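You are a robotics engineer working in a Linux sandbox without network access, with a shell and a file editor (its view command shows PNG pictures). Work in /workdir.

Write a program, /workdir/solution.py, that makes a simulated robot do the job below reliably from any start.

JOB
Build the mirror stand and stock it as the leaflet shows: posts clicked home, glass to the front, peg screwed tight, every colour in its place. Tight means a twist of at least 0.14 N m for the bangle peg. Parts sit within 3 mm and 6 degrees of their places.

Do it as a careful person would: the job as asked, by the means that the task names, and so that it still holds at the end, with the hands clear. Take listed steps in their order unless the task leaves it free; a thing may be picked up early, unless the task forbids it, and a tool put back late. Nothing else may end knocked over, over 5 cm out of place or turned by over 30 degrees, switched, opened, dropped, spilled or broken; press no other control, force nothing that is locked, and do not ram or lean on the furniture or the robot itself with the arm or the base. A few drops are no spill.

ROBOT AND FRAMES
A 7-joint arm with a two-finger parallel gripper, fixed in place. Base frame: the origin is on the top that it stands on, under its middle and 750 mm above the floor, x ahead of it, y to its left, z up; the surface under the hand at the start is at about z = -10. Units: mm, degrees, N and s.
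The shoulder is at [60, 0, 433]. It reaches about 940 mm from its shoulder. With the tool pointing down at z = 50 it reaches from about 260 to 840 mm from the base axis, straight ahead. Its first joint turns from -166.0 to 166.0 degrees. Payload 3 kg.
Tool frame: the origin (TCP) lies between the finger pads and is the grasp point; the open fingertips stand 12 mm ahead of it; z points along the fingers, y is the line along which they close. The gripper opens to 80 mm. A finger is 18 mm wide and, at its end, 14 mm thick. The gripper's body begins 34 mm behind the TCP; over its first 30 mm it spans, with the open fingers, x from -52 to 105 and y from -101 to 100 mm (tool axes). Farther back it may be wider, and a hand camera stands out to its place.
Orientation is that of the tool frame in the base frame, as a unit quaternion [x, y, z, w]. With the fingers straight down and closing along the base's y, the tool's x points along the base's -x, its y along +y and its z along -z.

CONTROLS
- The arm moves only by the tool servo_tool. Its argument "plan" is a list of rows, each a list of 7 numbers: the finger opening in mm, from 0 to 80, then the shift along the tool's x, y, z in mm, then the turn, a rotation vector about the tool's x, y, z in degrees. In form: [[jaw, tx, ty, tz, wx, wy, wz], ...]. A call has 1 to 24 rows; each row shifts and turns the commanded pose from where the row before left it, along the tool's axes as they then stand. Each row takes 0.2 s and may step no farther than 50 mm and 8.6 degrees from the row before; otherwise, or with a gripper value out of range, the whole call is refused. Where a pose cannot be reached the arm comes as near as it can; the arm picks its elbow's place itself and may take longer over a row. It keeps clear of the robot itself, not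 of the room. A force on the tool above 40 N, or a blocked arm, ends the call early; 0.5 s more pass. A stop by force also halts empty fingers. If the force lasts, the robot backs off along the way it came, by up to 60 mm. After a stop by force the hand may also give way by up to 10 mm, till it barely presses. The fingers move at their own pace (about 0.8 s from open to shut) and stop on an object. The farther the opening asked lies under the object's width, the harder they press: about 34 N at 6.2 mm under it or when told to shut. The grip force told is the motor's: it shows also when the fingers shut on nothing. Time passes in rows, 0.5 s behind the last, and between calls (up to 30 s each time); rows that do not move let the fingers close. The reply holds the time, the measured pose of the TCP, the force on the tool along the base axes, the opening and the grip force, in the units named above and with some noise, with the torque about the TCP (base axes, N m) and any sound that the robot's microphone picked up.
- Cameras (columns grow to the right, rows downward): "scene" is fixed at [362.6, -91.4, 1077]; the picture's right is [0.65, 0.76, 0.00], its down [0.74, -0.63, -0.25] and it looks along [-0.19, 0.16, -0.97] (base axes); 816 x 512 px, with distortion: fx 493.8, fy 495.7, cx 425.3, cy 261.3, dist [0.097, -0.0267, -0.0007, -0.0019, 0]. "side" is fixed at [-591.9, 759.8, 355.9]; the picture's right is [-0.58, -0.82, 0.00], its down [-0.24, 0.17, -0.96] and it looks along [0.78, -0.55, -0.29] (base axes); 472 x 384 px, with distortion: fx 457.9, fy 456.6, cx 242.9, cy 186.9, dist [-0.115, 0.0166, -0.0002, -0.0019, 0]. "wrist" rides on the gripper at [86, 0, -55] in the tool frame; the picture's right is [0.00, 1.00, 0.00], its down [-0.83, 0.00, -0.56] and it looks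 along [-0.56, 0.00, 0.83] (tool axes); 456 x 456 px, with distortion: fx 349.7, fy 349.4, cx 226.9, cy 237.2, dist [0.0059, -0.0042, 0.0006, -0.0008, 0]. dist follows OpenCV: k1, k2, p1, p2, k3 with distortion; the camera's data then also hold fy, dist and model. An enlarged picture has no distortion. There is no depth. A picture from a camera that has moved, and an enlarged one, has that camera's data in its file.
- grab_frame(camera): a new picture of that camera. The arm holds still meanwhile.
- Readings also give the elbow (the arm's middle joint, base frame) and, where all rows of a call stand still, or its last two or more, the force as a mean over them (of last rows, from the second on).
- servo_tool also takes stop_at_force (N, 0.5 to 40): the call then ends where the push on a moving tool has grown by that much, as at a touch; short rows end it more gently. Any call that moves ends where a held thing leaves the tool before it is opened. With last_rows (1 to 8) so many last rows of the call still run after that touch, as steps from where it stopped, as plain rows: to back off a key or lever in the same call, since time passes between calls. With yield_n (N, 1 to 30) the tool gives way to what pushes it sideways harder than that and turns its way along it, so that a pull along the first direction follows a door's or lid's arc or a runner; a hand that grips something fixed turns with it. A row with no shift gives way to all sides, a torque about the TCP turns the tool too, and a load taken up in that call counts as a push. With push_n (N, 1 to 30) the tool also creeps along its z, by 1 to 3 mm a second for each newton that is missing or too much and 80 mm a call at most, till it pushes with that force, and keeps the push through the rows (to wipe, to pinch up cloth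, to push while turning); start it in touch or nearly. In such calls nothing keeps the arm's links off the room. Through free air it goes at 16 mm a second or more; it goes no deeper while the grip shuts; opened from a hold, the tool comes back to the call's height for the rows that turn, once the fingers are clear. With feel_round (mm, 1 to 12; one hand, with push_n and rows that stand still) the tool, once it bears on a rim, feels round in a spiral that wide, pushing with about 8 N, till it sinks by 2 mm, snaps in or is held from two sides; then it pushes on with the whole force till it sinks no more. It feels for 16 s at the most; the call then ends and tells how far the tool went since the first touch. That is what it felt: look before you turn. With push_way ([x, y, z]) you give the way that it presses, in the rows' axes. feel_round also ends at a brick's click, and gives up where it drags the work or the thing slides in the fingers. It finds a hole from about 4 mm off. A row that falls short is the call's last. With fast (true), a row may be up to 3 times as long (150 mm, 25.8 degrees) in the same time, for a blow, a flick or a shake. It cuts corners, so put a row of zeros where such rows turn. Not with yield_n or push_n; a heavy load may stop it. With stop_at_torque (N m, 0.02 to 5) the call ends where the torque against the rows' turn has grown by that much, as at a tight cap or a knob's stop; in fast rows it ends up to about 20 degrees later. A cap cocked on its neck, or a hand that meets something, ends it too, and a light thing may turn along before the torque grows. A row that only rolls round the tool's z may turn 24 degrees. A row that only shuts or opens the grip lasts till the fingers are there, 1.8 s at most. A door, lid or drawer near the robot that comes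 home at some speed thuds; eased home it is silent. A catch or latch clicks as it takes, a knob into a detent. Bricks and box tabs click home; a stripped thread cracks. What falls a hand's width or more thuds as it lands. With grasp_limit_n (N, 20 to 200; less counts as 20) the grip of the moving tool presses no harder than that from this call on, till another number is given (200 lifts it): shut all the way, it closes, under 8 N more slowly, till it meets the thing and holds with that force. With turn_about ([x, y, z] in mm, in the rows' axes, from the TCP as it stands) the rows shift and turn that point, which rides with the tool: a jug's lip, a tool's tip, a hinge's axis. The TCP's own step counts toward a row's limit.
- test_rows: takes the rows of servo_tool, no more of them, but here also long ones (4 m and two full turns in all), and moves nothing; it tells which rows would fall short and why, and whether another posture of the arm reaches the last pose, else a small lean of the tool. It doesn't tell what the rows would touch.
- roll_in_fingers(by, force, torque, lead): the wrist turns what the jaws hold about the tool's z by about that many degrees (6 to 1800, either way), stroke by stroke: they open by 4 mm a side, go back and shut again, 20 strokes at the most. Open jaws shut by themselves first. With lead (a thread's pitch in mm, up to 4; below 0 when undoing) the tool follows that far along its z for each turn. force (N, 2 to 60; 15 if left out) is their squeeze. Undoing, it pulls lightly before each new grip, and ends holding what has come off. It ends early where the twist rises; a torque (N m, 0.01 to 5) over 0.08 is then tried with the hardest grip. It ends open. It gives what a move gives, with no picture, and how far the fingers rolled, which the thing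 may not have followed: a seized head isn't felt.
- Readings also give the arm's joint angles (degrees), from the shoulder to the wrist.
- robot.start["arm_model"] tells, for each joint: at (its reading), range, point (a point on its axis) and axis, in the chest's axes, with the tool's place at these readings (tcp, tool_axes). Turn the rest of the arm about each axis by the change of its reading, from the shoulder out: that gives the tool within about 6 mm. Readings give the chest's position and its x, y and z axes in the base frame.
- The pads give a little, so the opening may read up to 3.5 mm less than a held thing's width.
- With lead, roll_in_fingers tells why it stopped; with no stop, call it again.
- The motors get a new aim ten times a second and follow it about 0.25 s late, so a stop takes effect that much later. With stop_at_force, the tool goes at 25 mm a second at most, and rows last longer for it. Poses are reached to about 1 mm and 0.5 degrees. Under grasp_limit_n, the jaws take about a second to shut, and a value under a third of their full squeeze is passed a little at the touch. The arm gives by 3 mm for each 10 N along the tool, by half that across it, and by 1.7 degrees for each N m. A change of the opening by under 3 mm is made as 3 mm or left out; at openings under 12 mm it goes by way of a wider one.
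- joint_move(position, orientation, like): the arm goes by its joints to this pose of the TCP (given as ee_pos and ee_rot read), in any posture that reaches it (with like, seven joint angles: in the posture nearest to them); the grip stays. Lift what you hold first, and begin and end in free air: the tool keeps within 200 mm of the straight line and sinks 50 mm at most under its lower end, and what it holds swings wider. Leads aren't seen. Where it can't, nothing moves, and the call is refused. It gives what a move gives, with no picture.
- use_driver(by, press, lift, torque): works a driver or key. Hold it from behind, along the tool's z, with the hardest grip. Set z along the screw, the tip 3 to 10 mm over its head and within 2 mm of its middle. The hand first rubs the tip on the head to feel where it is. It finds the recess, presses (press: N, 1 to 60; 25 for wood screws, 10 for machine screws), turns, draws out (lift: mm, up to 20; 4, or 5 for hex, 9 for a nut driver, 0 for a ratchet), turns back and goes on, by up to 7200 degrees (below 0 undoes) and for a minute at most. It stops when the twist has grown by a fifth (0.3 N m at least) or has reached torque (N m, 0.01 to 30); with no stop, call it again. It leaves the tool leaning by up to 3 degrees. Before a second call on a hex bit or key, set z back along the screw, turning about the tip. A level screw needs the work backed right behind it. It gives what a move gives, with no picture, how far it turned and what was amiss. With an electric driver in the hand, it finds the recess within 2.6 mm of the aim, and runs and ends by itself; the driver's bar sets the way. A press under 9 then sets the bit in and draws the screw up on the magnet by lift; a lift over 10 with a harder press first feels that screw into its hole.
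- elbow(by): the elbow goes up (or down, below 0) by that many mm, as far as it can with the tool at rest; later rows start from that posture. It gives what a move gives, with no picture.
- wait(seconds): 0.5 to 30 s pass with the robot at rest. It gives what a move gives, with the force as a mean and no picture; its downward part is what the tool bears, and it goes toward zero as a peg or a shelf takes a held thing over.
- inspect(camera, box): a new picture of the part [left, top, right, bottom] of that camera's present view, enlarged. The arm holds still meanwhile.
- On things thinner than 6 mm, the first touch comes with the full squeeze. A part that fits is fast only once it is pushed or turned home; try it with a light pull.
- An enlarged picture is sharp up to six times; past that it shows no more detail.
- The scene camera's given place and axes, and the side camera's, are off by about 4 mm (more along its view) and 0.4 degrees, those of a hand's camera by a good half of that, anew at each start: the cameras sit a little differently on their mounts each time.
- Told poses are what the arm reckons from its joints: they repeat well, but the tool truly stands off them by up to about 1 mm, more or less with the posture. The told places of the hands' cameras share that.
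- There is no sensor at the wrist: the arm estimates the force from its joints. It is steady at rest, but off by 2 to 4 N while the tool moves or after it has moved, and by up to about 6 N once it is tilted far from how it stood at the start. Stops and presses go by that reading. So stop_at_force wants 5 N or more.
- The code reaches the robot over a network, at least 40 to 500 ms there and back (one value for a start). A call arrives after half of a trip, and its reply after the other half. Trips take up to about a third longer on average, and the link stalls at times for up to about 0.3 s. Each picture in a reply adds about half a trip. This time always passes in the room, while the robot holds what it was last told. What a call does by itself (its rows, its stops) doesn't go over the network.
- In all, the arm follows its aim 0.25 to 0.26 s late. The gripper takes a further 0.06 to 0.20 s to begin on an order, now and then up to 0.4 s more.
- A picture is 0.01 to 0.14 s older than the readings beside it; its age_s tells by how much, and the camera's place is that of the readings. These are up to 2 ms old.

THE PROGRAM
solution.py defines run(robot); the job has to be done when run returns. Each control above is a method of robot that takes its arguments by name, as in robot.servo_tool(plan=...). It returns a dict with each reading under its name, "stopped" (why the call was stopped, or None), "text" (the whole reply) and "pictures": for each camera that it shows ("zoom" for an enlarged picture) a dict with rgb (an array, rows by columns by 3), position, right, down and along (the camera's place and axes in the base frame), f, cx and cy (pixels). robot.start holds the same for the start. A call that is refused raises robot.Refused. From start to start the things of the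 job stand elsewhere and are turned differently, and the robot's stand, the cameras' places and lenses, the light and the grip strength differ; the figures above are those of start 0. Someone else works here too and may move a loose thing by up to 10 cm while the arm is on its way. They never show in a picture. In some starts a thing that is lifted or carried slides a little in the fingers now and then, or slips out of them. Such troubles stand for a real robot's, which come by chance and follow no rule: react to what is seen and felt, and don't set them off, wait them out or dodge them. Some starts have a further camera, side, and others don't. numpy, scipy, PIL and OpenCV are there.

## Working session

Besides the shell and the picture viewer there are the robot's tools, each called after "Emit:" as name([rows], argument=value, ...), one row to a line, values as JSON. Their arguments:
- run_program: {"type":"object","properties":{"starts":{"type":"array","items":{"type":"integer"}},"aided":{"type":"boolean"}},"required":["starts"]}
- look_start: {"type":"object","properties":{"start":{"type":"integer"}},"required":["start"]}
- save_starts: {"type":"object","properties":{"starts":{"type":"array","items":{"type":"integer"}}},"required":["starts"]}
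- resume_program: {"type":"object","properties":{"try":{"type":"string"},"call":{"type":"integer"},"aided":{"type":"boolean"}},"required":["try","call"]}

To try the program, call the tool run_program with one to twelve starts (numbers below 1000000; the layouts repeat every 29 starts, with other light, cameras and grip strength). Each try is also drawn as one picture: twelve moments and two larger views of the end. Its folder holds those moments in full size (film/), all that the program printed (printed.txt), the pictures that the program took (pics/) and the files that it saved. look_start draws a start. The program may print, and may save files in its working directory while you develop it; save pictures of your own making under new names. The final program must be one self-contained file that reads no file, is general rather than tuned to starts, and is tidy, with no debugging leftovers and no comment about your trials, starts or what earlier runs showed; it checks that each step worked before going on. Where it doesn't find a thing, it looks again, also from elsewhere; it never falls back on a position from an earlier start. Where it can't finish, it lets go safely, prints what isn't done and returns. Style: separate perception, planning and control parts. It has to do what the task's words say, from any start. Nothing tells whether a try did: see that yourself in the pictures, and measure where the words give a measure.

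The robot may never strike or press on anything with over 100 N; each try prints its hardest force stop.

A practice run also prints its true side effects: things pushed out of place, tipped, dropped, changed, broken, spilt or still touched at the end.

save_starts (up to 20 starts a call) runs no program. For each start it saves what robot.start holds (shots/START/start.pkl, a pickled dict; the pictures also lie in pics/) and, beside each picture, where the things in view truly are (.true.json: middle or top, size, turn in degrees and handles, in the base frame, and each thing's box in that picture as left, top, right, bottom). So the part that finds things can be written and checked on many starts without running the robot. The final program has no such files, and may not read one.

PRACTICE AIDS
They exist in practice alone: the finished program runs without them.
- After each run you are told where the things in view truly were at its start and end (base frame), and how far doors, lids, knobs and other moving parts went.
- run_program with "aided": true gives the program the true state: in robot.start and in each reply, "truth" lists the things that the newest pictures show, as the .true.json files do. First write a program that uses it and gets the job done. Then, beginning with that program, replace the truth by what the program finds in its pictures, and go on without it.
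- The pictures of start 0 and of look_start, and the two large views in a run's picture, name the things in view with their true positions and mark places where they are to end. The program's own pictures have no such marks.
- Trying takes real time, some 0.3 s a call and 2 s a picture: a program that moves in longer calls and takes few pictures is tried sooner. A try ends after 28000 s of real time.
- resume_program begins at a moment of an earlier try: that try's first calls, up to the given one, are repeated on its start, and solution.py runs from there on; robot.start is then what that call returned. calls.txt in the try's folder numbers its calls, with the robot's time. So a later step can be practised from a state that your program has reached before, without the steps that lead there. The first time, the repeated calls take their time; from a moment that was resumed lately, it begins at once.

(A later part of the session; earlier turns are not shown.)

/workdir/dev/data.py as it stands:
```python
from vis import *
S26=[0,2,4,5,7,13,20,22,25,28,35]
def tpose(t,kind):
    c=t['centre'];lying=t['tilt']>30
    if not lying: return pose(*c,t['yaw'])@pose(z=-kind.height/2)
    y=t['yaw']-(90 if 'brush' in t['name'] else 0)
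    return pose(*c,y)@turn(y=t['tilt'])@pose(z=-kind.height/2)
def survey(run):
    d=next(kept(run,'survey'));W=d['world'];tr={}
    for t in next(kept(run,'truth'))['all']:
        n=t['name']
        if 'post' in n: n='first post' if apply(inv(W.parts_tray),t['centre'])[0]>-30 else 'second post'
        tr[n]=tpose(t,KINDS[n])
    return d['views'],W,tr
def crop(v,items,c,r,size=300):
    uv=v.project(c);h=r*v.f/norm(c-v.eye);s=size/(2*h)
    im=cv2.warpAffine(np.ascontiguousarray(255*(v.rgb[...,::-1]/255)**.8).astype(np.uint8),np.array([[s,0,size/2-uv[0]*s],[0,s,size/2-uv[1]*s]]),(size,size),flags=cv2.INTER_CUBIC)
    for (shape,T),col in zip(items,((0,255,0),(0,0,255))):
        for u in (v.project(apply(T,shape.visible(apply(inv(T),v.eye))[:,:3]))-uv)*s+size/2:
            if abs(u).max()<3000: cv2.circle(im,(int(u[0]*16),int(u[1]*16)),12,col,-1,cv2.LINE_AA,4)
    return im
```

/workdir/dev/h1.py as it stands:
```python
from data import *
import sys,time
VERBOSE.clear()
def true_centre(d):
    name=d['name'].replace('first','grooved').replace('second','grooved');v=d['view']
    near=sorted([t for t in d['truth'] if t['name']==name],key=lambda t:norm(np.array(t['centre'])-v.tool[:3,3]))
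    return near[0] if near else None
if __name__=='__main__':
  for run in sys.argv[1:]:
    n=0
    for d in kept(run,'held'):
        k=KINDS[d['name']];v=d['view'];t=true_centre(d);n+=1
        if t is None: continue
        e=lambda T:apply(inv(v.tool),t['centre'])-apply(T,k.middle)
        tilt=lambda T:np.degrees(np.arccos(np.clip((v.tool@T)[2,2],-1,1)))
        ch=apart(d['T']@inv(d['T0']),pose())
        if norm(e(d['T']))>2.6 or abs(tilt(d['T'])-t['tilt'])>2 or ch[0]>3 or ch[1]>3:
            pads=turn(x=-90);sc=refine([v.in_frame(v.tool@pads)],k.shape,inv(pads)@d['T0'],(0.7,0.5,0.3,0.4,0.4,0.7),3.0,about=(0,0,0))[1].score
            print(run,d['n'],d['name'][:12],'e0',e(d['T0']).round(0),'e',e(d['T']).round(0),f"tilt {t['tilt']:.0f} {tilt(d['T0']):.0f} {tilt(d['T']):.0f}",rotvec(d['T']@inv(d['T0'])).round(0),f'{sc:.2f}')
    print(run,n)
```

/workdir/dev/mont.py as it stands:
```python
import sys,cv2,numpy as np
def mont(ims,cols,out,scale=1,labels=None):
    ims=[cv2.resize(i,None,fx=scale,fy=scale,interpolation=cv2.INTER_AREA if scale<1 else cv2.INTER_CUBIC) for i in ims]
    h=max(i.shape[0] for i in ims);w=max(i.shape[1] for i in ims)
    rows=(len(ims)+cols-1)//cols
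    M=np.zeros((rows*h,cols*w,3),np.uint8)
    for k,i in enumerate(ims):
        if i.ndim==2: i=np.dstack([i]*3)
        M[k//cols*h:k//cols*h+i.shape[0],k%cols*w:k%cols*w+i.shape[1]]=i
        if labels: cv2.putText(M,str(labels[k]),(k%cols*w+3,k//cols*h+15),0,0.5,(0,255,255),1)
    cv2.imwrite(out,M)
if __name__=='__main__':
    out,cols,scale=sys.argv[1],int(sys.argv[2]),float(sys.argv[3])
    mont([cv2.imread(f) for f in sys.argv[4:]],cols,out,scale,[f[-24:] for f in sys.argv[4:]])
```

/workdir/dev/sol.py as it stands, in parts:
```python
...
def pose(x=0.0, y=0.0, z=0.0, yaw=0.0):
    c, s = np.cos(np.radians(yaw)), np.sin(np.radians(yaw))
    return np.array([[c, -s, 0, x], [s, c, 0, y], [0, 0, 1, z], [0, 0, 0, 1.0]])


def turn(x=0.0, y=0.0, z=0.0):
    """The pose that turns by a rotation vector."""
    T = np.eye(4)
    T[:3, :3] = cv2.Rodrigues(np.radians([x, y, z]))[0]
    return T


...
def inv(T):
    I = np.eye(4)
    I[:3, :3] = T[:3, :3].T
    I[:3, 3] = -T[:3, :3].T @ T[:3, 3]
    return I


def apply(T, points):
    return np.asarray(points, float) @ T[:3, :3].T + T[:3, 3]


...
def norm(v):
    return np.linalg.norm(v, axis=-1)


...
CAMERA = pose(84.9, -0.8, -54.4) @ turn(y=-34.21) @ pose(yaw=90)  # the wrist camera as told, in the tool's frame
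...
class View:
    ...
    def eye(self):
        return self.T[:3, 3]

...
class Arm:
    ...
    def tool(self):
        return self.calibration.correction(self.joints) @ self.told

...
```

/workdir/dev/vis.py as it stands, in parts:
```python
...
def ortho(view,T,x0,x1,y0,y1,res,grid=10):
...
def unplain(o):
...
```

```bash
cd /workdir/dev; cat parts/30_view.py | sed -n 1,420p | cut -c1-170
```

```text
# ==================================================================== perception


def log_colour(rgb):
    """Log brightness, log of red over green and log of green over blue."""
    log = np.log(rgb + 4.0)
    return np.stack([log.mean(-1), log[..., 0] - log[..., 1], log[..., 1] - log[..., 2]], -1)


class View:
    """An enlarged (hence undistorted) picture and the pose of its camera."""

    def __init__(self, picture, joints=None, cast=None):
        axes = np.column_stack([picture[k] for k in ("right", "down", "along")])
        u, _, vt = np.linalg.svd(axes)
        self.told = np.eye(4)
        self.told[:3, :3], self.told[:3, 3] = u @ vt, picture["position"]
        self.T, self.joints, self.tool = self.told, joints, None
        self.f, self.centre = picture["f"], np.array([picture["cx"], picture["cy"]])
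        self.rgb = np.asarray(picture["rgb"])
        self.size = np.array(self.rgb.shape[1::-1])
        self.log = np.log(self.blurred(0.9) + 12)
        self.blinds = Boxes()  # the robot's own parts in this picture
        self.cast = cast  # the hue that white has in this camera's wider pictures
        self._edge_maps, self._likenesses = {}, {}

    @property
    def eye(self):
        return self.T[:3, 3]

    def blurred(self, sigma):
        return cv2.GaussianBlur(self.rgb.astype(np.float32), (0, 0), sigma)

    def in_frame(self, frame):
        """The same picture, with places reckoned in another frame."""
        view = copy.copy(self)
        view.T, view.blinds = inv(frame) @ self.T, self.blinds.at(inv(frame))
        return view

    def pixels(self, in_camera):
        return self.centre + self.f * in_camera[..., :2] / np.maximum(in_camera[..., 2:], 1.0)

    def project(self, points):
        return self.pixels(apply(inv(self.T), points))

    def inside(self, uv, margin=2.0):
        return ((uv >= margin) & (uv <= self.size - 1 - margin)).all(-1)

    def sees(self, points, blinds=Boxes()):
        return self.inside(self.project(points)) & ~(blinds + self.blinds).hide(points, self.eye)

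    def edge_map(self, radius):
        """For eight directions, how clear an edge lies within a radius of each pixel, from 0 to 255."""
        radius = int(round(radius))
        if radius not in self._edge_maps:
            gx, gy = (cv2.Sobel(self.log, -1, *order) / 8 for order in ((1, 0), (0, 1)))
            xx, yy, xy = (gx * gx).sum(2), (gy * gy).sum(2), (gx * gy).sum(2)
            direction, clear = np.arctan2(2 * xy, xx - yy) / 2, (xx + yy) / (xx + yy + 0.04 ** 2)
            disc = cv2.getStructuringElement(cv2.MORPH_ELLIPSE, (2 * radius + 1,) * 2)
            maps = [cv2.dilate(clear * np.cos(direction - k * np.pi / 8) ** 8, disc) for k in range(8)]
            self._edge_maps[radius] = np.uint8([255 * cv2.GaussianBlur(m, (0, 0), 0.3 + radius / 2) for m in maps])
        return self._edge_maps[radius]

    def colour(self):
        return log_colour(self.blurred(1.0))

    def white(self):
        """The log colour of the table, which is the commonest among bright and nearly grey pixels."""
        colour = self.colour[::4, ::4].reshape(-1, 3)
        colour = colour[colour[:, 0] > np.percentile(colour[:, 0], 40)]
        white = np.array([np.nan, *((0, 0) if self.cast is None else self.cast)])
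        for radius in (0.25, 0.12, 0.08) if self.cast is None else (0.07, 0.05):
            near = norm(colour[:, 1:] - white[1:]) < radius
            if near.mean() > 0.1:
                white = np.median(colour[near], 0)
        return white

    def without_shading(self):
        """The same picture with edges only where the hue changes."""
        view = copy.copy(self)
        view.log, view._edge_maps = np.ascontiguousarray(self.colour[..., 1:]), {}
        return view

    def likeness(self, name):
        """How much each pixel looks like a colour; glass is whatever does not look like the mirror's back."""
        if name == "glass":
            return 1 - self.likeness("cream")
        if name not in self._likenesses:
            a, b, width, darkest, lightest = COLOURS[name]
            colour, along = self.colour - self.white, np.subtract(b, a)
            light, off = colour[..., 0], colour[..., 1:] - a
            off -= np.clip(off @ along / (along @ along), 0, 1)[..., None] * along
            lit = ramp(light, darkest - 0.3, darkest) * ramp(light, lightest + 0.3, lightest)
            if len(self._likenesses) > 3:
                self._likenesses.clear()
            self._likenesses[name] = (np.nan_to_num(lit, nan=1.0) / (1 + (norm(off) / (1.4 * width)) ** 6)).astype(np.float32)
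        return self._likenesses[name]

    def on_level(self, uv, z):
        """Where the rays of some pixels meet a level plane."""
        xy = (np.asarray(uv, float) - self.centre) / self.f
        ray = np.concatenate([xy, np.ones_like(xy[..., :1])], -1) @ self.T[:3, :3].T
        return self.eye + ray * (z - self.eye[2]) / np.minimum(ray[..., 2:], -1e-3)


def sample(image, uv):
    """Bilinear samples of an image at an array of pixel places."""
    flat = uv.reshape(-1, 2).astype(np.float32)
    width = 1024
    grid = np.pad(flat, ((0, -len(flat) % width), (0, 0))).reshape(-1, width, 2)
    values = cv2.remap(image, grid, None, cv2.INTER_LINEAR, borderMode=cv2.BORDER_REPLICATE)
    return values.reshape(grid.shape[0] * width, -1)[:len(flat)].reshape(uv.shape[:-1] + image.shape[2:])


class Trace:
    """The picture edges that lie near a shape's visible edges in one view."""

    STEPS = 41
    CLEAR = 0.03  # step in log brightness per pixel that makes a clear edge

    def __init__(self, view, shape, in_camera, reach, blinds):
        self.view = view
        rows = shape.visible(inv(in_camera)[:3, 3])
        p = apply(in_camera, rows[:, :3])
        keep = view.inside(view.pixels(p)) & (p[:, 2] > 20)
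        keep[keep] = ~(blinds + view.blinds).hide(apply(view.T, p[keep]), view.eye)
        rows, p = rows[keep], p[keep]
        self.points, self.uv = rows[:, :3], view.pixels(p)
        thirds = 2.99 * (self.points - shape.edges.points.min(0)) / np.ptp(shape.edges.points, axis=0).max()
        self.groups = np.array([abs(rows[:, 3:6]).argmax(1), thirds[:, np.ptp(shape.edges.points, axis=0).argmax()]], int)
        self.scale = view.f / p[:, 2]
        tangent = view.pixels(p + rows[:, 3:6] @ in_camera[:3, :3].T) - self.uv
        self.length = np.minimum(norm(tangent) / self.scale, 1)
        tangent = unit(tangent)
        self.normal = tangent[:, ::-1] * (1, -1)
        self.weight = self.length / np.sqrt(1 + (tangent @ tangent.T) ** 8 @ self.length / 6)  # rare directions count more
        self.offset = self.strength = np.zeros((0, 1))
        if len(p):
            self._find_edges(tangent, np.maximum(reach * self.scale, 4.0))

    def _find_edges(self, tangent, reach):
        offset = reach[:, None] * np.linspace(-1, 1, self.STEPS)
        spacing = offset[:, 1:2] - offset[:, :1]
        half = np.maximum(0.7, spacing / 2)[..., None] * self.normal[:, None]
        line = self.uv[:, None] + offset[..., None] * self.normal[:, None]
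        line = line + np.array([-1.5, 0, 1.5])[:, None, None, None] * tangent[:, None]
        step = norm((sample(self.view.log, line + half) - sample(self.view.log, line - half)).mean(0)) / 1.4
        left, mid, right = step[:, :-2], step[:, 1:-1], step[:, 2:]
        peak = (mid >= left) & (mid > right)
        shift = np.clip(0.5 * (right - left) / np.maximum(2 * mid - left - right, 1e-9), -0.5, 0.5)
        self.offset = offset[:, 1:-1] + shift * spacing
        self.strength = np.where(peak, mid, 0)

    def moved(self, in_camera):
        """How far each sample moves across its edge, in pixels, for another pose."""
        return ((self.view.pixels(apply(in_camera, self.points)) - self.uv) * self.normal).sum(1)

    def match(self, moved, tolerance):
        """For each sample the way to its likeliest edge, in pixels, and the trust in that edge."""
        way = self.offset - moved[:, None]
        near = np.exp(-0.5 * (way / np.maximum(tolerance * self.scale, 1.0)[:, None]) ** 2)
        best = np.arange(len(way)), (np.minimum(self.strength, 8 * self.CLEAR) ** 0.7 * near).argmax(1)
        strength = self.strength[best]
        return way[best], near[best] * strength ** 2 / (strength ** 2 + self.CLEAR ** 2)


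class Fit:
    """Adjusts the numbers x till the shapes' edges lie on the pictures' edges.

    scene(x) lists (view, shape, the shape's pose in that camera); spread is how
    far each number is expected to lie from zero, reach how far off an edge may be.
    """

    def __init__(self, scene, spread, reach=4.0, blinds=Boxes(), finest=0.4):
        spread = np.asarray(spread, float)
        self.x = np.zeros(len(spread))
        tolerance = reach / 2
        while True:
            self.traces = [Trace(*item, 2.5 * tolerance, blinds) for item in scene(self.x)]
            self._settle(scene, spread, tolerance)
            if tolerance <= finest:
                break
            tolerance = max(finest, tolerance * 0.6)
        trust = [t.match(m, finest)[1] for t, m in zip(self.traces, self._moved(scene, self.x))]
        self.trust, self.weight = np.concatenate(trust), np.concatenate([t.weight for t in self.traces])
        self.evidence = self.trust @ self.weight
        self.score = self.evidence / (self.weight.sum() + 1)

    @property
    def strict_score(self):
        """A score that also wants edges in each direction and along the shape's whole length."""
        members = np.hstack([t.groups for t in self.traces])[:, None] == np.arange(3)[:, None]
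        weakest = ((members @ (self.trust * self.weight) + 0.7) / (members @ self.weight + 1)).min(1)
        return np.mean([self.score, *np.minimum(weakest, self.score)])

    def _moved(self, scene, x):
        return [t.moved(item[2]) for t, item in zip(self.traces, scene(x))]

    def _settle(self, scene, spread, tolerance):
        scale = np.concatenate([t.scale for t in self.traces])
        length = np.concatenate([t.length for t in self.traces])
        noise = np.hypot(1.0, scale * tolerance)
        h = 0.01
        J = np.column_stack([np.concatenate(self._moved(scene, self.x + d)) / h for d in np.eye(len(spread)) * h])
        for _ in range(4):
            matches = [t.match(m, tolerance) for t, m in zip(self.traces, self._moved(scene, self.x))]
            way, trust = (np.concatenate(part) for part in zip(*matches))
            JW = J.T * (trust * length / noise ** 2)
            self.covariance = np.linalg.inv(JW @ J + np.diag(spread ** -2.0))
            self.x = self.x + self.covariance @ (JW @ way - self.x / spread ** 2)


def refine(views, shape, T, spread, reach=3.0, blinds=Boxes(), finest=0.4, about=None):
    """The pose near T at which a shape fits the views, and that fit.

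    spread gives the expected error along the base axes and about them, at a point or the shape's middle.
    """
    middle = pose(*(apply(T, shape.edges.points.mean(0)) if about is None else about))
    local, cameras = inv(middle) @ T, [inv(view.T) @ middle for view in views]

    def scene(x):
        moved = twist(x) @ local
        return [(view, shape, camera @ moved) for view, camera in zip(views, cameras)]

    fit = Fit(scene, np.maximum(spread, 1e-3), reach, blinds, finest)
    return middle @ twist(fit.x) @ local, fit


def disc_grid(radius, step):
    line = np.arange(-(radius // step), radius // step + 1) * step
    grid = np.array([(x, y, 0.0) for x in line for y in line])
    return grid[norm(grid) <= radius]


def colour_scores(views, shape, own, T, shifts=np.zeros((1, 3)), blinds=Boxes(), spots=None):
    """For each shift of a pose, the share of a shape's spots that show their colours."""
    spots = shape.spots if spots is None else spots
    total, count = np.zeros(len(shifts)), np.zeros(len(shifts))
    for view in views if len(spots) else ():
        eye = apply(inv(T), view.eye)
        fronts = spots + (eye - spots) * shape.boxes.front(spots, eye)[:, None]
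        names, fronts = shape.colours_at(fronts, own), apply(T, fronts)
        uv = view.pixels(apply(inv(view.T), fronts) + (shifts @ view.T[:3, :3])[:, None])
        shown = view.inside(uv) & ~(blinds + view.blinds).hide(fronts, view.eye)
        for name in set(names):
            total += (sample(view.likeness(name), uv[:, names == name]) * shown[:, names == name]).sum(1)
        count += shown.sum(1)
    return total / (count + 0.15 * len(spots)) if len(spots) else np.full(len(shifts), 0.8)


def edge_scores(views, shape, T, shifts, step, blinds=Boxes(), most=90):
    """For each shift of a pose, how well a shape's edges show to within half a step."""
    total, weight = np.zeros(len(shifts)), np.zeros(len(shifts))
    for view in views:
        rows = shape.visible(apply(inv(T), view.eye))
        rows = rows[np.linspace(0, len(rows) - 1, min(most, len(rows))).astype(int)]
        points = apply(T, rows[:, :3])
        shown = ~(blinds + view.blinds).hide(points, view.eye)
        if not shown.any():
            continue
        scale = view.f / norm(points.mean(0) - view.eye)
        along = view.project(points + rows[:, 3:6] @ T[:3, :3].T) - view.project(points)
        direction = np.rint(np.arctan2(along[:, 1], along[:, 0]) * 8 / np.pi + 4).astype(int) % 8
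        length = norm(along) / max(norm(along).sum(), 1e-6)
        uv = view.pixels(apply(inv(view.T), points) + (shifts @ view.T[:3, :3])[:, None])
        counts = view.inside(uv) * shown * length
        u, v = np.moveaxis(np.clip(uv + 0.5, 0, view.size - 1).astype(int), 2, 0)
        total += (view.edge_map(min(0.5 * step * scale, 20))[direction, v, u] * counts).sum(1) / 255
        weight += counts.sum(1)
    return total / (weight + 0.15)


def sweep(views, shape, poses, shifts, step, blinds=Boxes(), most=90):
    """Each of the poses shifted to where a shape's edges show best, the best of them first."""
    scores = np.array([edge_scores(views, shape, T, shifts, step, blinds, most) for T in poses])
    return [shifted(poses[k], shifts[scores[k].argmax()]) for k in np.argsort(-scores.max(1), kind="stable")]


def spun(T, angles, about=(0, 0, 0)):
    """The pose turned about the upright through one of its points, by each angle."""
    pivot = pose(*apply(T, about))
    return [pivot @ pose(yaw=a) @ inv(pivot) @ T for a in angles]


def level_reach(shape, T):
    """How far a shape reaches sideways from its heart."""
    return norm((shape.edges.points - shape.heart) @ T[:2, :3].T).max()


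def best_fit(views, shape, guesses, spread, reach, blinds=Boxes(), finest=0.4):
    """The best score and pose that any of the guesses can be refined to."""
    fits = [refine(views, shape, T, spread, reach, blinds, finest) for T in guesses]
    return max(((fit.score, T) for T, fit in fits), key=first)


class Calibration:
    """How the wrist camera sits on its mount, and by how much the joints are off their readings."""

    SPREAD = np.array([2.5] * 3 + [0.3] * 3 + [0.12] * 7)

    def __init__(self, x=np.zeros(13)):
        self.camera, self.bias = CAMERA @ twist(x[:6]), x[6:]

    def correction(self, joints):
        told, true = arm_frames([joints, joints + self.bias])[:, 7]
        return true @ inv(told)

    def place(self, view):
        view.tool = self.correction(view.joints) @ view.told @ inv(CAMERA)
        view.T = view.tool @ self.camera


def calibrate(board_views, finger_views, rough):
    """The calibration and the board's pose that explain views of the board and of the open fingers."""
    boards, fingers = [], []
    guesses = [raised(T, dz) for T in spun(rough, np.arange(-4.5, 5, 1.5)) for dz in (-12, -6, 0, 6, 12)]
    for view in board_views:
        near = sweep([view], BOARD, guesses, disc_grid(36, 4), 4)
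        score, T = best_fit([view], BOARD, near[:3], (4, 4, 4, 1, 1, 2), 7, finest=0.3)
        log('board view', score)
        if score > 0.6:
            boards.append((view, view.project(apply(T, BOARD.edges.points[::20]))))
    for view in finger_views:
        view = view.in_frame(view.T)
        near = sweep([view], FINGER_MARKS, [raised(inv(CAMERA), dz) for dz in range(-8, 9, 2)], disc_grid(9, 0.5), 0.5)
        score, T = best_fit([view], FINGER_MARKS, near[:3], (1, 1, 2, 0.3, 0.3, 0.3), 1, finest=0.15)
        log('finger view', score)
        if score > 0.55:
            fingers.append((view, view.project(apply(T, FINGER_MARKS.edges.points[::8]))))
    if len(boards) < 4 or len(fingers) < 2:
        return None, rough

    def misses(x):
        trial, board, off = Calibration(x[:13]), rough @ pose(*x[13:]), [x[:13] / Calibration.SPREAD]
        for view, uv in boards:
            trial.place(view)
            off.append((view.project(apply(board, BOARD.edges.points[::20])) - uv)[view.inside(uv)].ravel() / 1.5)
        for view, uv in fingers:
            marks = apply(inv(trial.camera), FINGER_MARKS.edges.points[::8])
            off.append((view.pixels(marks) - uv)[view.inside(uv)].ravel() / 4)
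        return np.concatenate(off)

    x = optimize.least_squares(misses, np.zeros(17)).x
    log('calibration', x, np.sqrt((misses(x) ** 2).mean()))
    return Calibration(x[:13]), rough @ pose(*x[13:])


def fit_in_hand(view, kind, held):
    """A held part's pose in the tool's frame and how well it shows there.

    Its weight may have drawn it down between the pads or swung it round; only if neither fits
    is it taken to have been pushed aside, or to have cocked.
    """
    pads = turn(x=-90)  # the frame in which the pads are level
    views, shape = [view.in_frame(view.tool @ pads)], kind.shape
    T = inv(pads) @ held
    sags = np.outer(np.arange(0, 26, 2.5), unit((view.tool @ pads)[2, :3] * (-1, -1, 0)))

    def swung(most, step, shifts, cock=0):
        turns = itertools.product(np.arange(-cock, cock + 1, step), np.arange(-most, most + 1, step))
        return sweep(views, shape, [turn(x=a) @ pose(yaw=b) @ T for a, b in turns], shifts, step)[:3]

    def guesses():
        firm, loose = (0.7, 0.6, 0.3, 0.4, 0.4, 0.7), (2, 2, 0.3, 0.4, 0.4, 2)
        yield 0.0, firm, [T]
        yield 0.03, firm, shifted([T] * (len(sags) - 1), sags[1:])
        yield 0.05, (0.7, 0.6, 0.3, 0.4, 0.4, 2), swung(24, 2, sags)
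        if score < 0.6:
            yield 0.1, loose, swung(24, 1.5, disc_grid(15, 1.5)) + swung(60, 3, disc_grid(39, 3))
        if score < 0.6 and kind.round:
            yield 0.1, (2, 2, 0.3, 2, 0.4, 2), swung(8, 2, disc_grid(6, 2), 20)

    best, score, evidence = T, 0.0, 0.0
    for doubt, spread, poses in guesses():
        for guess in poses:
            found, fit = refine(views, shape, guess, spread, 3.0, about=(0, 0, 0))
            if fit.score - doubt > score and fit.evidence > evidence:
                best, score, evidence = found, fit.score - doubt, evidence or 0.7 * fit.evidence
    return pads @ best, score


def fit_closely(view, part, blinds, seat=None):
    """A part's pose in a close view, or None if it does not show.

    A part that stands free may be off sideways, and one in a seat may sit too high.
    """
    shape = part.kind.shape
    if seat is None:
        yaws = np.arange(-5, 6) * 70 / max(level_reach(shape, part.T), 28)
        guesses = sweep([view], shape, spun(part.T, yaws, shape.heart), disc_grid(6, 1.2), 1.2, blinds)[:4]
        spread = (1.5, 1.5, 0.3, 0.2, 0.2, 2)
    else:
        guesses = [raised(part.T, dz) for dz in np.arange(3, min(seat.entry, 30) + 1, 3)]
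        spread = (0.4, 0.4, 1.5, 1, 1, 1.5)
    fits = [refine([view], shape, T, spread, 3.0, blinds, 0.35, part.T[:3, 3]) for T in [part.T] + guesses]
    T, fit = max(fits, key=lambda item: item[1].score - apart(item[0], part.T)[0] / 100)
    colour = colour_scores([view], shape, part.colour, T, blinds=blinds)[0]
    log('check', part.name, fit.score, colour, T[:3, 3] - part.T[:3, 3], rotvec(T @ inv(part.T)))
    keep('check', view=view, name=part.name, T=T, T0=part.T, blinds=blinds)
    return T if fit.score > (0.52 if seat is None else 0.64) - 0.1 * ramp(colour, 0.1, 0.5) else None


def fit_board(views, world, blinds, about, radius=15.0, angle=3.0):
    """The board's pose and how well it shows there; it is light and may have slid on the table."""
    shape = world.assembly()
    best, fit = refine(views, shape, world.board, (0.8, 0.8, 0, 0, 0, 0.2), 2.5, blinds, about=about)
    score, step = fit.score, 2 + radius / 30
    guesses = spun(world.board, np.arange(-angle, angle + 0.1, step / 2.5))
    for guess in sweep(views, shape, guesses, disc_grid(radius, step), step, blinds, 200)[:3]:
        slid_to, fit = refine(views, shape, guess, (3, 3, 0, 0, 0, 1), 1.5 * step, blinds, about=about)
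        if fit.score > score + 0.06:
            best, score = slid_to, fit.score - 0.05
    return best, score
```

```bash
cd /workdir/dev; cat h4.py; echo ------; cat h6.py; echo -----; cat h3.py; ls -la /tmp/held*.pkl
```

```text
from vis import *
import glob,pickle
out=[]
for p in sorted(glob.glob('/workdir/runs/04[5-9]_*/kept.pkl')+glob.glob('/workdir/runs/05*_*/kept.pkl')):
    f=open(p,'rb');run=p.split('/')[3];prev=None
    while True:
        try: d=pickle.load(f)
        except EOFError: break
        if d['tag']=='mark': prev=None
        if d['tag']=='held':
            d['run']=run.replace('_start','.');d['first']=prev is None;prev=1;out.append(d)
pickle.dump(out,open('/tmp/held2.pkl','wb'));print(len(out))
------
from h1 import *
R=[d for d in pickle.load(open('/tmp/held2.pkl','rb')) if d['first'] and d['name'].endswith('brush')]
ims=[];lab=[]
for d in R:
    G=inv(d['T0'])
    if G[2,3]>90: continue
    d=unplain(d);v=d['view'];t=true_centre(d);k=KINDS[d['name']]
    e=lambda T:apply(inv(v.tool),t['centre'])-apply(T,k.middle)
    tilt=lambda T:np.degrees(np.arccos(np.clip((v.tool@T)[2,2],-1,1)))
    print(d['run'],d['n'],d['name'][:5],G[:3,3].round(),round(angle_between(G[:3,2],-UP)),apply(G,CAMERA[:3,3]).round(),'e0',e(d['T0']).round(),t['tilt'],round(tilt(d['T0'])),round(tilt(d['T'])))
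    ims.append(draw(v,[(k.shape,v.tool@d['T0'])],.75));lab.append(d['run'])
mont(ims[:40:4][:8],4,'/tmp/a.png',1,lab[:40:4][:8])
-----
from h1 import *
R=[d for d in pickle.load(open('/tmp/held.pkl','rb')) if d['first']][int(sys.argv[1])::2]
t0=time.time();low=[]
for d in R:
    d=unplain(d);v=d['view'];k=KINDS[d['name']];t=true_centre(d)
    if t is None or t['tilt']>170: continue
    T,sc=fit_in_hand(v,k,d['T0'])
    e=lambda T:apply(inv(v.tool),t['centre'])-apply(T,k.middle)
    tilt=lambda T:np.degrees(np.arccos(np.clip((v.tool@T)[2,2],-1,1)))
    if norm(e(T))>2.3 or abs(tilt(T)-t['tilt'])>1.8 or norm(e(d['T0']))>3 or abs(tilt(d['T0'])-t['tilt'])>2:
        print(d['run'],d['n'],d['name'][:9],'e0',e(d['T0']).round().astype(int),'e',e(T).round().astype(int),f"tilt {t['tilt']:.0f} {tilt(d['T0']):.0f} {tilt(T):.0f}",rotvec(T@inv(d['T0'])).round().astype(int),f'{sc:.2f}')
print((time.time()-t0)/len(R))
-rw-r--r-- 1 agent agent  94313010 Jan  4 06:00 /tmp/held.pkl
-rw-r--r-- 1 agent agent 166830802 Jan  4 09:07 /tmp/held2.pkl
```

```bash
cd /workdir/dev; cat vis.py; grep -n "def lathe" -A22 parts/10_geom.py; cat g1.py
```

```text
from sol import *
from mont import mont
import pickle,json,glob
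def load_pic(path):
    d=json.load(open(path[:-4]+'.json'));d['rgb']=cv2.imread(path)[...,::-1];return d
def draw(view,items,s=1,trust=None):
    im=cv2.resize(np.ascontiguousarray(view.rgb[...,::-1]).astype(np.uint8),None,fx=s,fy=s,interpolation=cv2.INTER_CUBIC)
    for shape,T in items:
        rows=shape.visible(apply(inv(T),view.eye))
        for u,v in (view.project(apply(T,rows[:,:3]))+.5)*s-.5:
            if abs(u)<5000 and abs(v)<5000: cv2.circle(im,(int(u*16),int(v*16)),12,(0,255,0),-1,cv2.LINE_AA,4)
    return im
def ortho(view,T,x0,x1,y0,y1,res,grid=10):
    xs=np.arange(x0,x1,res);ys=np.arange(y1,y0,-res);X,Y=np.meshgrid(xs,ys)
    im=sample(view.rgb,view.project(apply(T,np.dstack([X,Y,0*X]))))[...,::-1]
    im=np.ascontiguousarray(255*(im/255)**.75).astype(np.uint8)
    if grid:
      o=im.copy()
      for g in np.arange(np.ceil(x0/grid)*grid,x1,grid):
        u=int(round((g-x0)/res));cv2.line(o,(u,0),(u,9999),(0,255,0),1)
      for g in np.arange(np.ceil(y0/grid)*grid,y1,grid):
        u=int(round((y1-g)/res));cv2.line(o,(0,u),(9999,u),(0,255,0),1)
      im=cv2.addWeighted(im,.75,o,.25,0)
      for g in np.arange(np.ceil(x0/grid)*grid,x1,grid): cv2.putText(im,'%g'%g,(int((g-x0)/res)+1,10),0,.33,(0,255,255))
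      for g in np.arange(np.ceil(y0/grid)*grid,y1,grid): cv2.putText(im,'%g'%g,(0,int((y1-g)/res)-1),0,.33,(0,255,255))
    return im
def revive(d,mount=None):
    v=View.__new__(View);v.__dict__.update(d);v.blinds=Boxes();v._edge_maps={}
    if mount is not None: v.T=v.told@mount
    return v
def unplain(o):
    if isinstance(o,list): return [unplain(x) for x in o]
    if not isinstance(o,dict): return o
    if '_b' in o: return Boxes(o['T'],o['half'])
    if '_s' in o: return Shape(Edges(np.pad(o['rows'],((0,0),(0,14-o['rows'].shape[1])))),unplain(o['boxes']))
    if '_v' in o:
        t=o['told'];v=View(dict(right=t[:3,0],down=t[:3,1],along=t[:3,2],position=t[:3,3],f=o['f'],cx=o['centre'][0],cy=o['centre'][1],rgb=cv2.imdecode(o['png'],1)))
        v.T=o['T'];v.tool=o.get('tool');v.joints=o.get('joints');v.blinds=unplain(o['blinds']);return v
    if '_w' in o:
        W=World();W.__dict__.update(o['f'])
        for k,v in o['p'].items(): W.parts[k].__dict__.update(v)
        return W
    return {k:unplain(v) for k,v in o.items()}
def rdir(run):
    r,_,s=str(run).partition('.')
    return glob.glob(f'/workdir/runs/{int(r):03d}_start{s or "*"}')[0]
def kept(run,*tags):
    f=open(rdir(run)+'/kept.pkl','rb')
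    while True:
        try: d=pickle.load(f)
        except EOFError: return
        if d['tag'] in tags: yield unplain(d)
def calls(run):
    f=open(rdir(run)+'/calls.pkl','rb')
    while True:
        try: yield pickle.load(f)
        except EOFError: return
263:    def lathe(cls, profile, step=3.0, soft=()):
264-        """A turned solid from its (radius, height) profile; corners listed in soft show no crease."""
265-        p = np.array(profile, float)
266-        normals = [(0, -1)] + [tuple(unit(np.array([d[1], -d[0]]))) for d in np.diff(p, axis=0)] + [(0, 1)]
267-        parts = [cls.circle(r, z, normals[k], normals[k + 1], step, k in soft) for k, (r, z) in enumerate(p)]
268-        c, s = np.cos(np.radians(5)), np.sin(np.radians(5))
269-        rib = cls()
270-        for (r0, z0), (r1, z1), (nr, nz) in zip(p, p[1:], normals[1:]):
271-            if z1 - z0 > 2:
272-                rib += cls.line((r0, 0, z0), (r1, 0, z1), (nr * c, nr * s, nz), (nr * c, -nr * s, nz), step, True, 0.5)
273-        parts += [rib.at(pose(yaw=a)) for a in range(0, 360, 10)]
274-        return cls(np.vstack([part.rows for part in parts]))
import sys,time
from vis import *
d=next(kept(sys.argv[1],'survey'));W=d['world'];views=d['views']
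cast=np.median([v.white[1:] for v in views[:6]],0)
for part in W.parts.values():
    part.last_place = (W.parts_tray if part.kind in (POST, MIRROR, RAIL, PEG) else W.stock_tray)[:3, 3]
    t=time.time();s,T=locate(views,W,part,part.last_place,330)
    if s>SURE: part.T=T
    print(part.name,round(s,2),None if T is None else (apply(T,part.kind.middle),T[:3,2]),round(time.time()-t))
```

```bash
cd /workdir/dev; cat > h7.py <<'EOF'
from h1 import *
R=[d for d in pickle.load(open('/tmp/held2.pkl','rb')) if d['first'] and d['name'].endswith('brush')]
ims=[];lab=[]
for d in R:
    G=inv(d['T0']);eye=apply(G,CAMERA[:3,3])
    d['side']=norm(eye[:2])/norm(eye-(0,0,10));
R.sort(key=lambda d:-d['side'])
for name in ('white','black'):
  for d in [d for d in R if d['name'].startswith(name)][:4]:
    d=unplain(d);v=d['view'];T=v.tool@d['T0'];eye=apply(inv(T),v.eye)
    F=T@pose(yaw=np.degrees(np.arctan2(eye[1],eye[0]))+90)@turn(x=90)
    ims.append(ortho(v,F,-14,14,-8,92,0.125,5));lab.append(d['run']);print(d['run'],eye)
mont(ims,8,'/tmp/a.png',1,lab)
EOF
python3 h7.py
```

```text
047.139 [98.16 25.01 45.62]
046.8 [69.8  70.71 61.76]
046.20 [68.57 69.38 60.91]
046.100 [ 53.16 -88.27  61.79]
047.118 [-59.93  -0.08  27.74]
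046.22 [-43.84 -54.58  40.37]
047.128 [-93.96  -1.75  67.38]
046.4 [-57.73  -0.71 -63.25]
```

View /tmp/a.png

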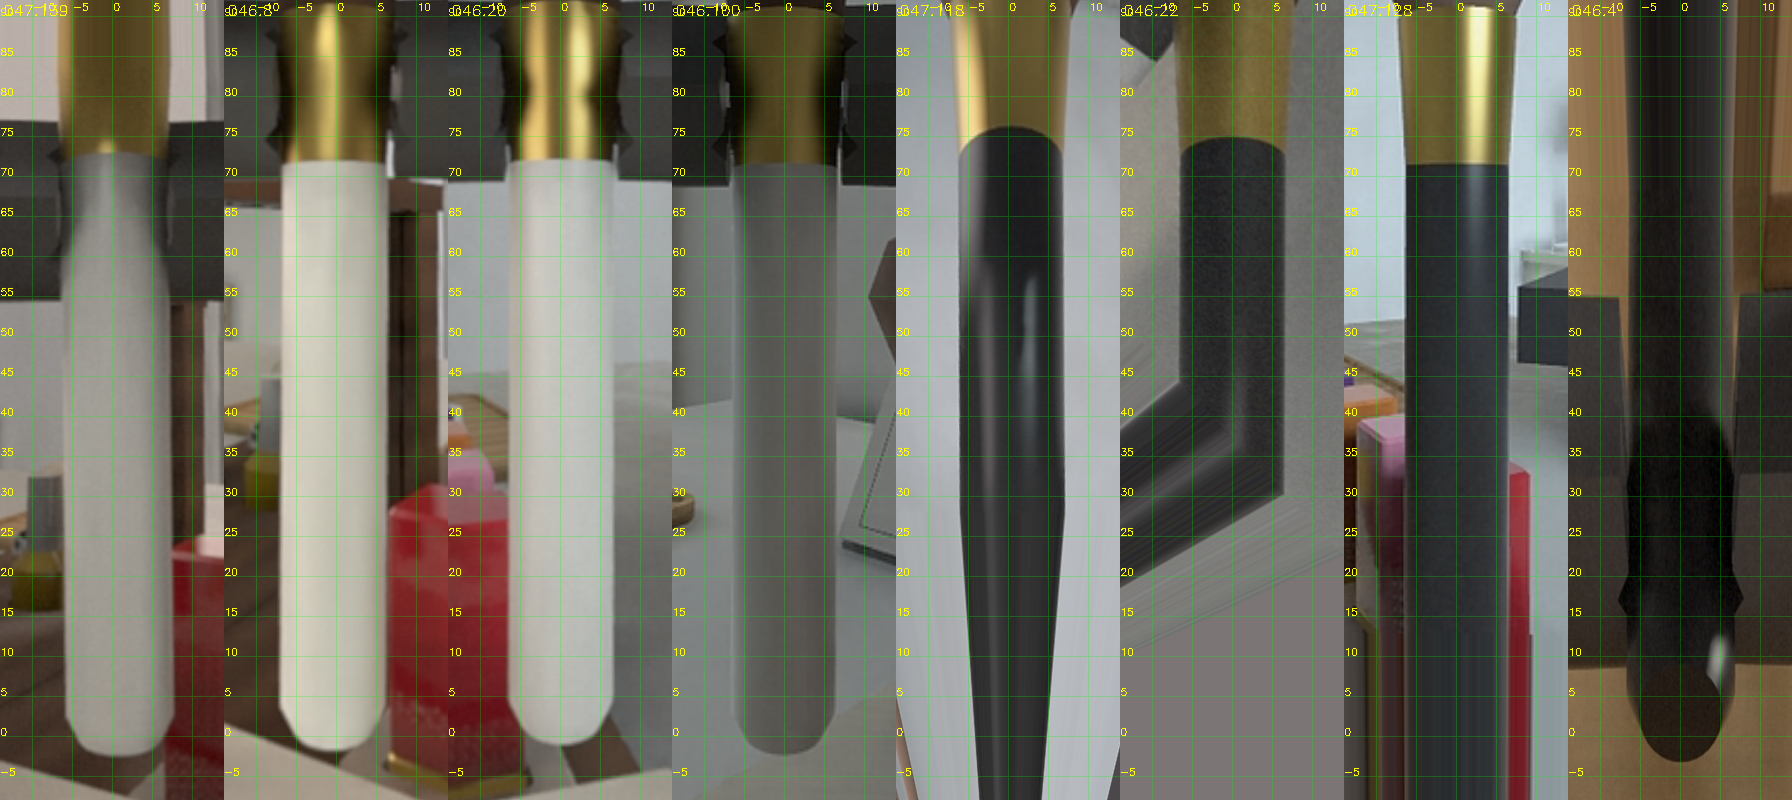

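```bash
cd /workdir; python3 - <<'EOF'
import glob,json,collections
c=collections.Counter()
for p in glob.glob('shots/*/pics/*scene*.true.json')+glob.glob('shots/*/*scene*.true.json'):
    d=json.load(open(p))
    for t in (d if isinstance(d,list) else d.get('things',[])):
        if 'brush' in t['name'] and 'holder' not in t['name']: c[t['name'],t['tilt']]+=1
print(c)
EOF
grep -h "TRUE MOVE white" runs/04*/printed.txt | cut -c1-140 | head
```

```text
Counter({('white blusher brush', 0): 60, ('black powder brush', 85): 33, ('black powder brush', 0): 13, ('black powder brush', 92): 4, ('black powder brush', 91): 3, ('black powder brush', 83): 2, ('black powder brush', 89): 2, ('black powder brush', 86): 2, ('black powder brush', 84): 1})
```

```bash
cd /workdir/dev; cat parts/34_finder.py | cut -c1-170; grep -n "def hide" -B1 -A22 parts/10_geom.py
```

```text
CERTAIN, SURE, LIKELY = 0.66, 0.57, 0.45  # scores of a sighting
LEVEL, TILTED = (3, 3, 0.3, 0.1, 0.1, 6), (3, 3, 3, 3, 3, 6)  # how far a first guess may be off


class Finder:
    """Looks for one shape in some views, by its colours and its edges."""

    STEP = 4.0

    def __init__(self, views, shape, own=None, blinds=Boxes(), seat=None):
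        self.views, self.shape, self.own, self.blinds, self.seat = views, shape, own, blinds, seat

    @classmethod
    def of(cls, part, views, world):
        return cls(views, part.kind.shape, part.colour, world.solids(part).grown(-0.5), world.seat(part).T)

    def views_of(self, T, most=4):
        """The views that show a pose best."""
        points = apply(T, self.shape.edges.points[::5] * 0.9 + 0.1 * self.shape.heart)
        shares = np.array([view.sees(points + 2 * UP, self.blinds).mean() for view in self.views])
        worth = shares * [min(view.f / norm(points.mean(0) - view.eye), 1.5) for view in self.views]
        return [self.views[k] for k in np.argsort(-worth)[:most] if shares[k] > 0.3 and worth[k] > 0.5 * worth.max()]

    def settle(self, views, T, spread):
        """The score and the pose of the nearest fit."""
        T, fit = refine(views, self.shape, T, spread, 1.5 * self.STEP, self.blinds, 0.8)
        colour = colour_scores(views, self.shape, self.own, T, blinds=self.blinds)[0]
        seated = self.seat is not None and apart(T, self.seat)[0] < 6 and T[2, 2] > 0.9
        free = seated or box_clearance(self.shape.boxes, T, self.blinds)[0] > -4
        return free * (fit.strict_score + 0.2 * (colour - 0.8)) * ramp(colour, 0.05, 0.35), T

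    def near(self, T, shifts, yaws, spread, tries=2):
        """The best sighting among the shifts and turns of a pose."""
        views, guesses = self.views_of(T), []
        for S in spun(T, yaws, self.shape.heart) if views else ():
            scores = (edge_scores(views, self.shape, S, shifts, self.STEP, most=60)
                      * colour_scores(views, self.shape, self.own, S, shifts, spots=self.shape.spots[:30]) ** 0.5)
            guesses.append((scores.max(), shifted(S, shifts[scores.argmax()])))
        guesses = sorted(guesses, key=lambda guess: -guess[0])[:tries]
        sightings = [self.settle(self.views_of(S) or views, S, spread) for score, S in guesses if score > 0.15]
        return max(sightings, key=first, default=(0.0, None))

    def patches(self, T, radius, floor, possible):
        """Patches round a pose where the colour of the shape's heart shows, plainest first: a pose and shifts each."""
        shape, n = self.shape, int(radius / self.STEP)
        cells = np.stack([*np.mgrid[-n:n + 1, -n:n + 1], np.zeros((2 * n + 1,) * 2)], 2)
        shifts = self.STEP * cells.reshape(-1, 3)
        shifts[:, 2] = floor(apply(T, shape.heart) + shifts)
        if len(shape.spots):
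            colour = shape.colours_at(shape.heart[None], self.own)[0]
            spots = shape.spots[np.argsort(abs(norm(shape.spots - shape.heart) - 11))[:8]]
            points = apply(T, spots) + shifts[:, None]
            pixels = ((view, view.project(points)) for view in self.views)
            shown = np.sort([(sample(view.likeness(colour), uv) * view.inside(uv)).mean(1) for view, uv in pixels], 0)
        else:
            shown = np.sort([edge_scores([view], shape, T, shifts, self.STEP, most=30) for view in self.views], 0)
        shown = shown[-3:].mean(0)
        hopeful = np.flatnonzero(shown > 0.1)
        shown[hopeful] *= possible(apply(T, shape.heart) + shifts[hopeful])
        for _ in range(5):
            peak = shown.argmax()
            if shown[peak] < 0.15:
                return
            away = norm((shifts - shifts[peak])[:, :2])
            reach = np.clip(norm(shape.edges.points - shape.heart).max(), 30, 110)
            labels = ndimage.label(((shown > 0.45 * shown[peak]) & (away < reach)).reshape(cells.shape[:2]))[0]
            patch = ndimage.binary_dilation(labels == labels.flat[peak], iterations=2).ravel()
            yield shifted(T, shifts[peak]), shifts[patch] - shifts[peak]
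            shown[patch] = 0


def yaw_steps(shape, T, span):
    """Turns about the upright that are fine enough to search for a shape."""
    count = np.radians(span) * max(level_reach(shape, T), 35) / (1.5 * Finder.STEP)
    return np.linspace(0, span, 1 + int(count), endpoint=False)


def come_to_rest(finder, world, attitude, score, T):
    """A sighting checked against what bears the part: it rests level, unless a rim is under it."""
    shape, fixtures = finder.shape, world.fixtures()
    middle = shape.edges.points.mean(0)
    level = pose(yaw=yaw_of(T @ inv(attitude))) @ attitude
    level = raised(shifted(level, (apply(T, middle) - apply(level, middle)) * (1, 1, 0)), world.floor(apply(T, [middle]))[0])
    options = [(score - 0.12, T), finder.settle(finder.views_of(T) or finder.views, level, LEVEL)]
    if box_clearance(shape.boxes, level, fixtures)[0] < -2.5:
        again = finder.near(raised(level, 5), disc_grid(level_reach(shape, T) / 2, 3), np.arange(-4, 5, 2), TILTED, 3)
        options += [(score - 0.03, T) for score, T in ((score, T), again) if score]
    return max(((score * ramp(box_clearance(shape.boxes, T, fixtures)[0], -16, -4), T) for score, T in options), key=first)


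def sightings(views, world, part, centre, radius):
    """Scores and poses at which a part may be: in its stands, then at rest within a radius of a point."""
    kind = part.kind
    finder = Finder.of(part, views, world)
    homes = [finder.seat] * part.taken + world.stands(part)
    at_home = [finder.near(home, disc_grid(4, 2), (0,), (1.5, 1.5, 0.3, 0.8, 0.8, 1.5)) for home in homes]
    for score, T in sorted(at_home, key=first, reverse=True):
        yield 1.15 * score, T
    for attitude in kind.attitudes:
        start = shifted(attitude, (centre - apply(attitude, kind.shape.heart)) * (1, 1, 0))
        span = (0 if kind.round else kind.turns.step) if attitude[2, 2] > 0.9 else 360
        for T, shifts in finder.patches(start, radius, world.floor, lambda points: finder.blinds.distance(points) > 0):
            score, T = finder.near(T, shifts, yaw_steps(kind.shape, T, span), TILTED)
            if score > 0.25:
                score, T = come_to_rest(finder, world, attitude, score, T)
                yield score * part.credit(T) - 0.03 * (attitude is not kind.attitudes[0]), T


def locate(views, world, part, centre, radius):
    """The first certain sighting of a part, or else the best."""
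    best = (0.0, None)
    for sighting in sightings(views, world, part, centre, radius):
        best = max(best, sighting, key=first)
        if best[0] > CERTAIN:
            break
    return best


def relocate(views, world, part, least=0.38):
    """A part's pose as the views show it near where it was: None if it is gone, the old one if they do not show the place."""
    finder = Finder.of(part, views, world)
    views = finder.views_of(part.T)
    if len(views) < 2:
        return part.T
    score, T = finder.settle(views, part.T, LEVEL)
    log('relocate', part.name, score, *apart(T, part.T))
    return T if score > least else None


def locate_leaflet(views, world):
    def behind_board(points):
        return apply(inv(world.board), points)[:, 1] > BOARD_HALF[1]

    finder = Finder(views, LEAFLET)
    found = [finder.near(T, shifts, np.arange(-15, 16, 3.0), (4, 4, 0, 0, 0, 3))
             for T, shifts in finder.patches(world.board @ LEAFLET_PLACE, 220, lambda points: 0.0, behind_board)]
    return max(found, key=first, default=(0.0, None))


def locate_tray(views, shape, rough, radius=66):
    finder = Finder([view.without_shading() for view in views], shape)
    return finder.near(rough, disc_grid(radius, Finder.STEP), np.arange(-12, 12.1, 1.2), (4, 4, 0, 0, 0, 2), 3)


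def relocate_tray(views, shape, T):
    """A tray's pose as the views show it; it has moved far only if it shows clearly better there."""
    views = [view for view in views if view.sees(apply(raised(T, 2), shape.edges.points), Boxes()).mean() > 0.6]
    near, far = (locate_tray(views, shape, T, radius) for radius in (4, 110))
    score, found = far if far[0] > near[0] + 0.1 else near
    log('tray shift', found is not None and len(views) > 1 and score > 0.42 and int(apart(found, T)[0] / 3) * 3, score)
    return found if len(views) > 1 and score > 0.42 and apart(found, T)[0] > 2 else T
164-
165:    def hide(self, points, eye):
166-        return self.front(points, eye) > 0
167-
168-
169-def box_clearance(moving, poses, fixed, enough=30.0):
170-    """The least gap between boxes carried to each pose and fixed boxes; below 0 they overlap."""
171-    poses = np.asarray(poses).reshape(-1, 4, 4)
172-    gaps = np.full(len(poses), enough)
173-    for T, half in zip(moving.T, moving.half):
174-        A = poses @ T
175-        near = norm(np.maximum(abs(fixed.local(A[:, :3, 3])) - fixed.half[:, None], 0)) - norm(half) < gaps
176-        j, i = np.nonzero(near & (gaps > -5))
177-        Ra = A[i, :3, :3].transpose(0, 2, 1)
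178-        R, t = Ra @ fixed.T[j, :3, :3], (Ra @ (fixed.T[j, :3, 3] - A[i, :3, 3])[..., None])[..., 0]
179-        other = fixed.half[j]
180-        gap = np.maximum((abs(t) - half - (abs(R) * other[:, None]).sum(2)).max(1),
181-                         (abs((t[..., None] * R).sum(1)) - other - (abs(R) * half[:, None]).sum(1)).max(1))
182-        k = gap < gaps[i]
183-        axes = unit(np.cross(np.eye(3)[None, :, None], R[k].transpose(0, 2, 1)[:, None]).reshape(-1, 9, 3) + 1e-7)
184-        across = abs((axes * t[k, None]).sum(2)) - abs(axes) @ half - (abs(axes @ R[k]) * other[k, None]).sum(2)
185-        np.minimum.at(gaps, i[k], np.maximum(gap[k], across.max(1)))
186-    return gaps
187-
```

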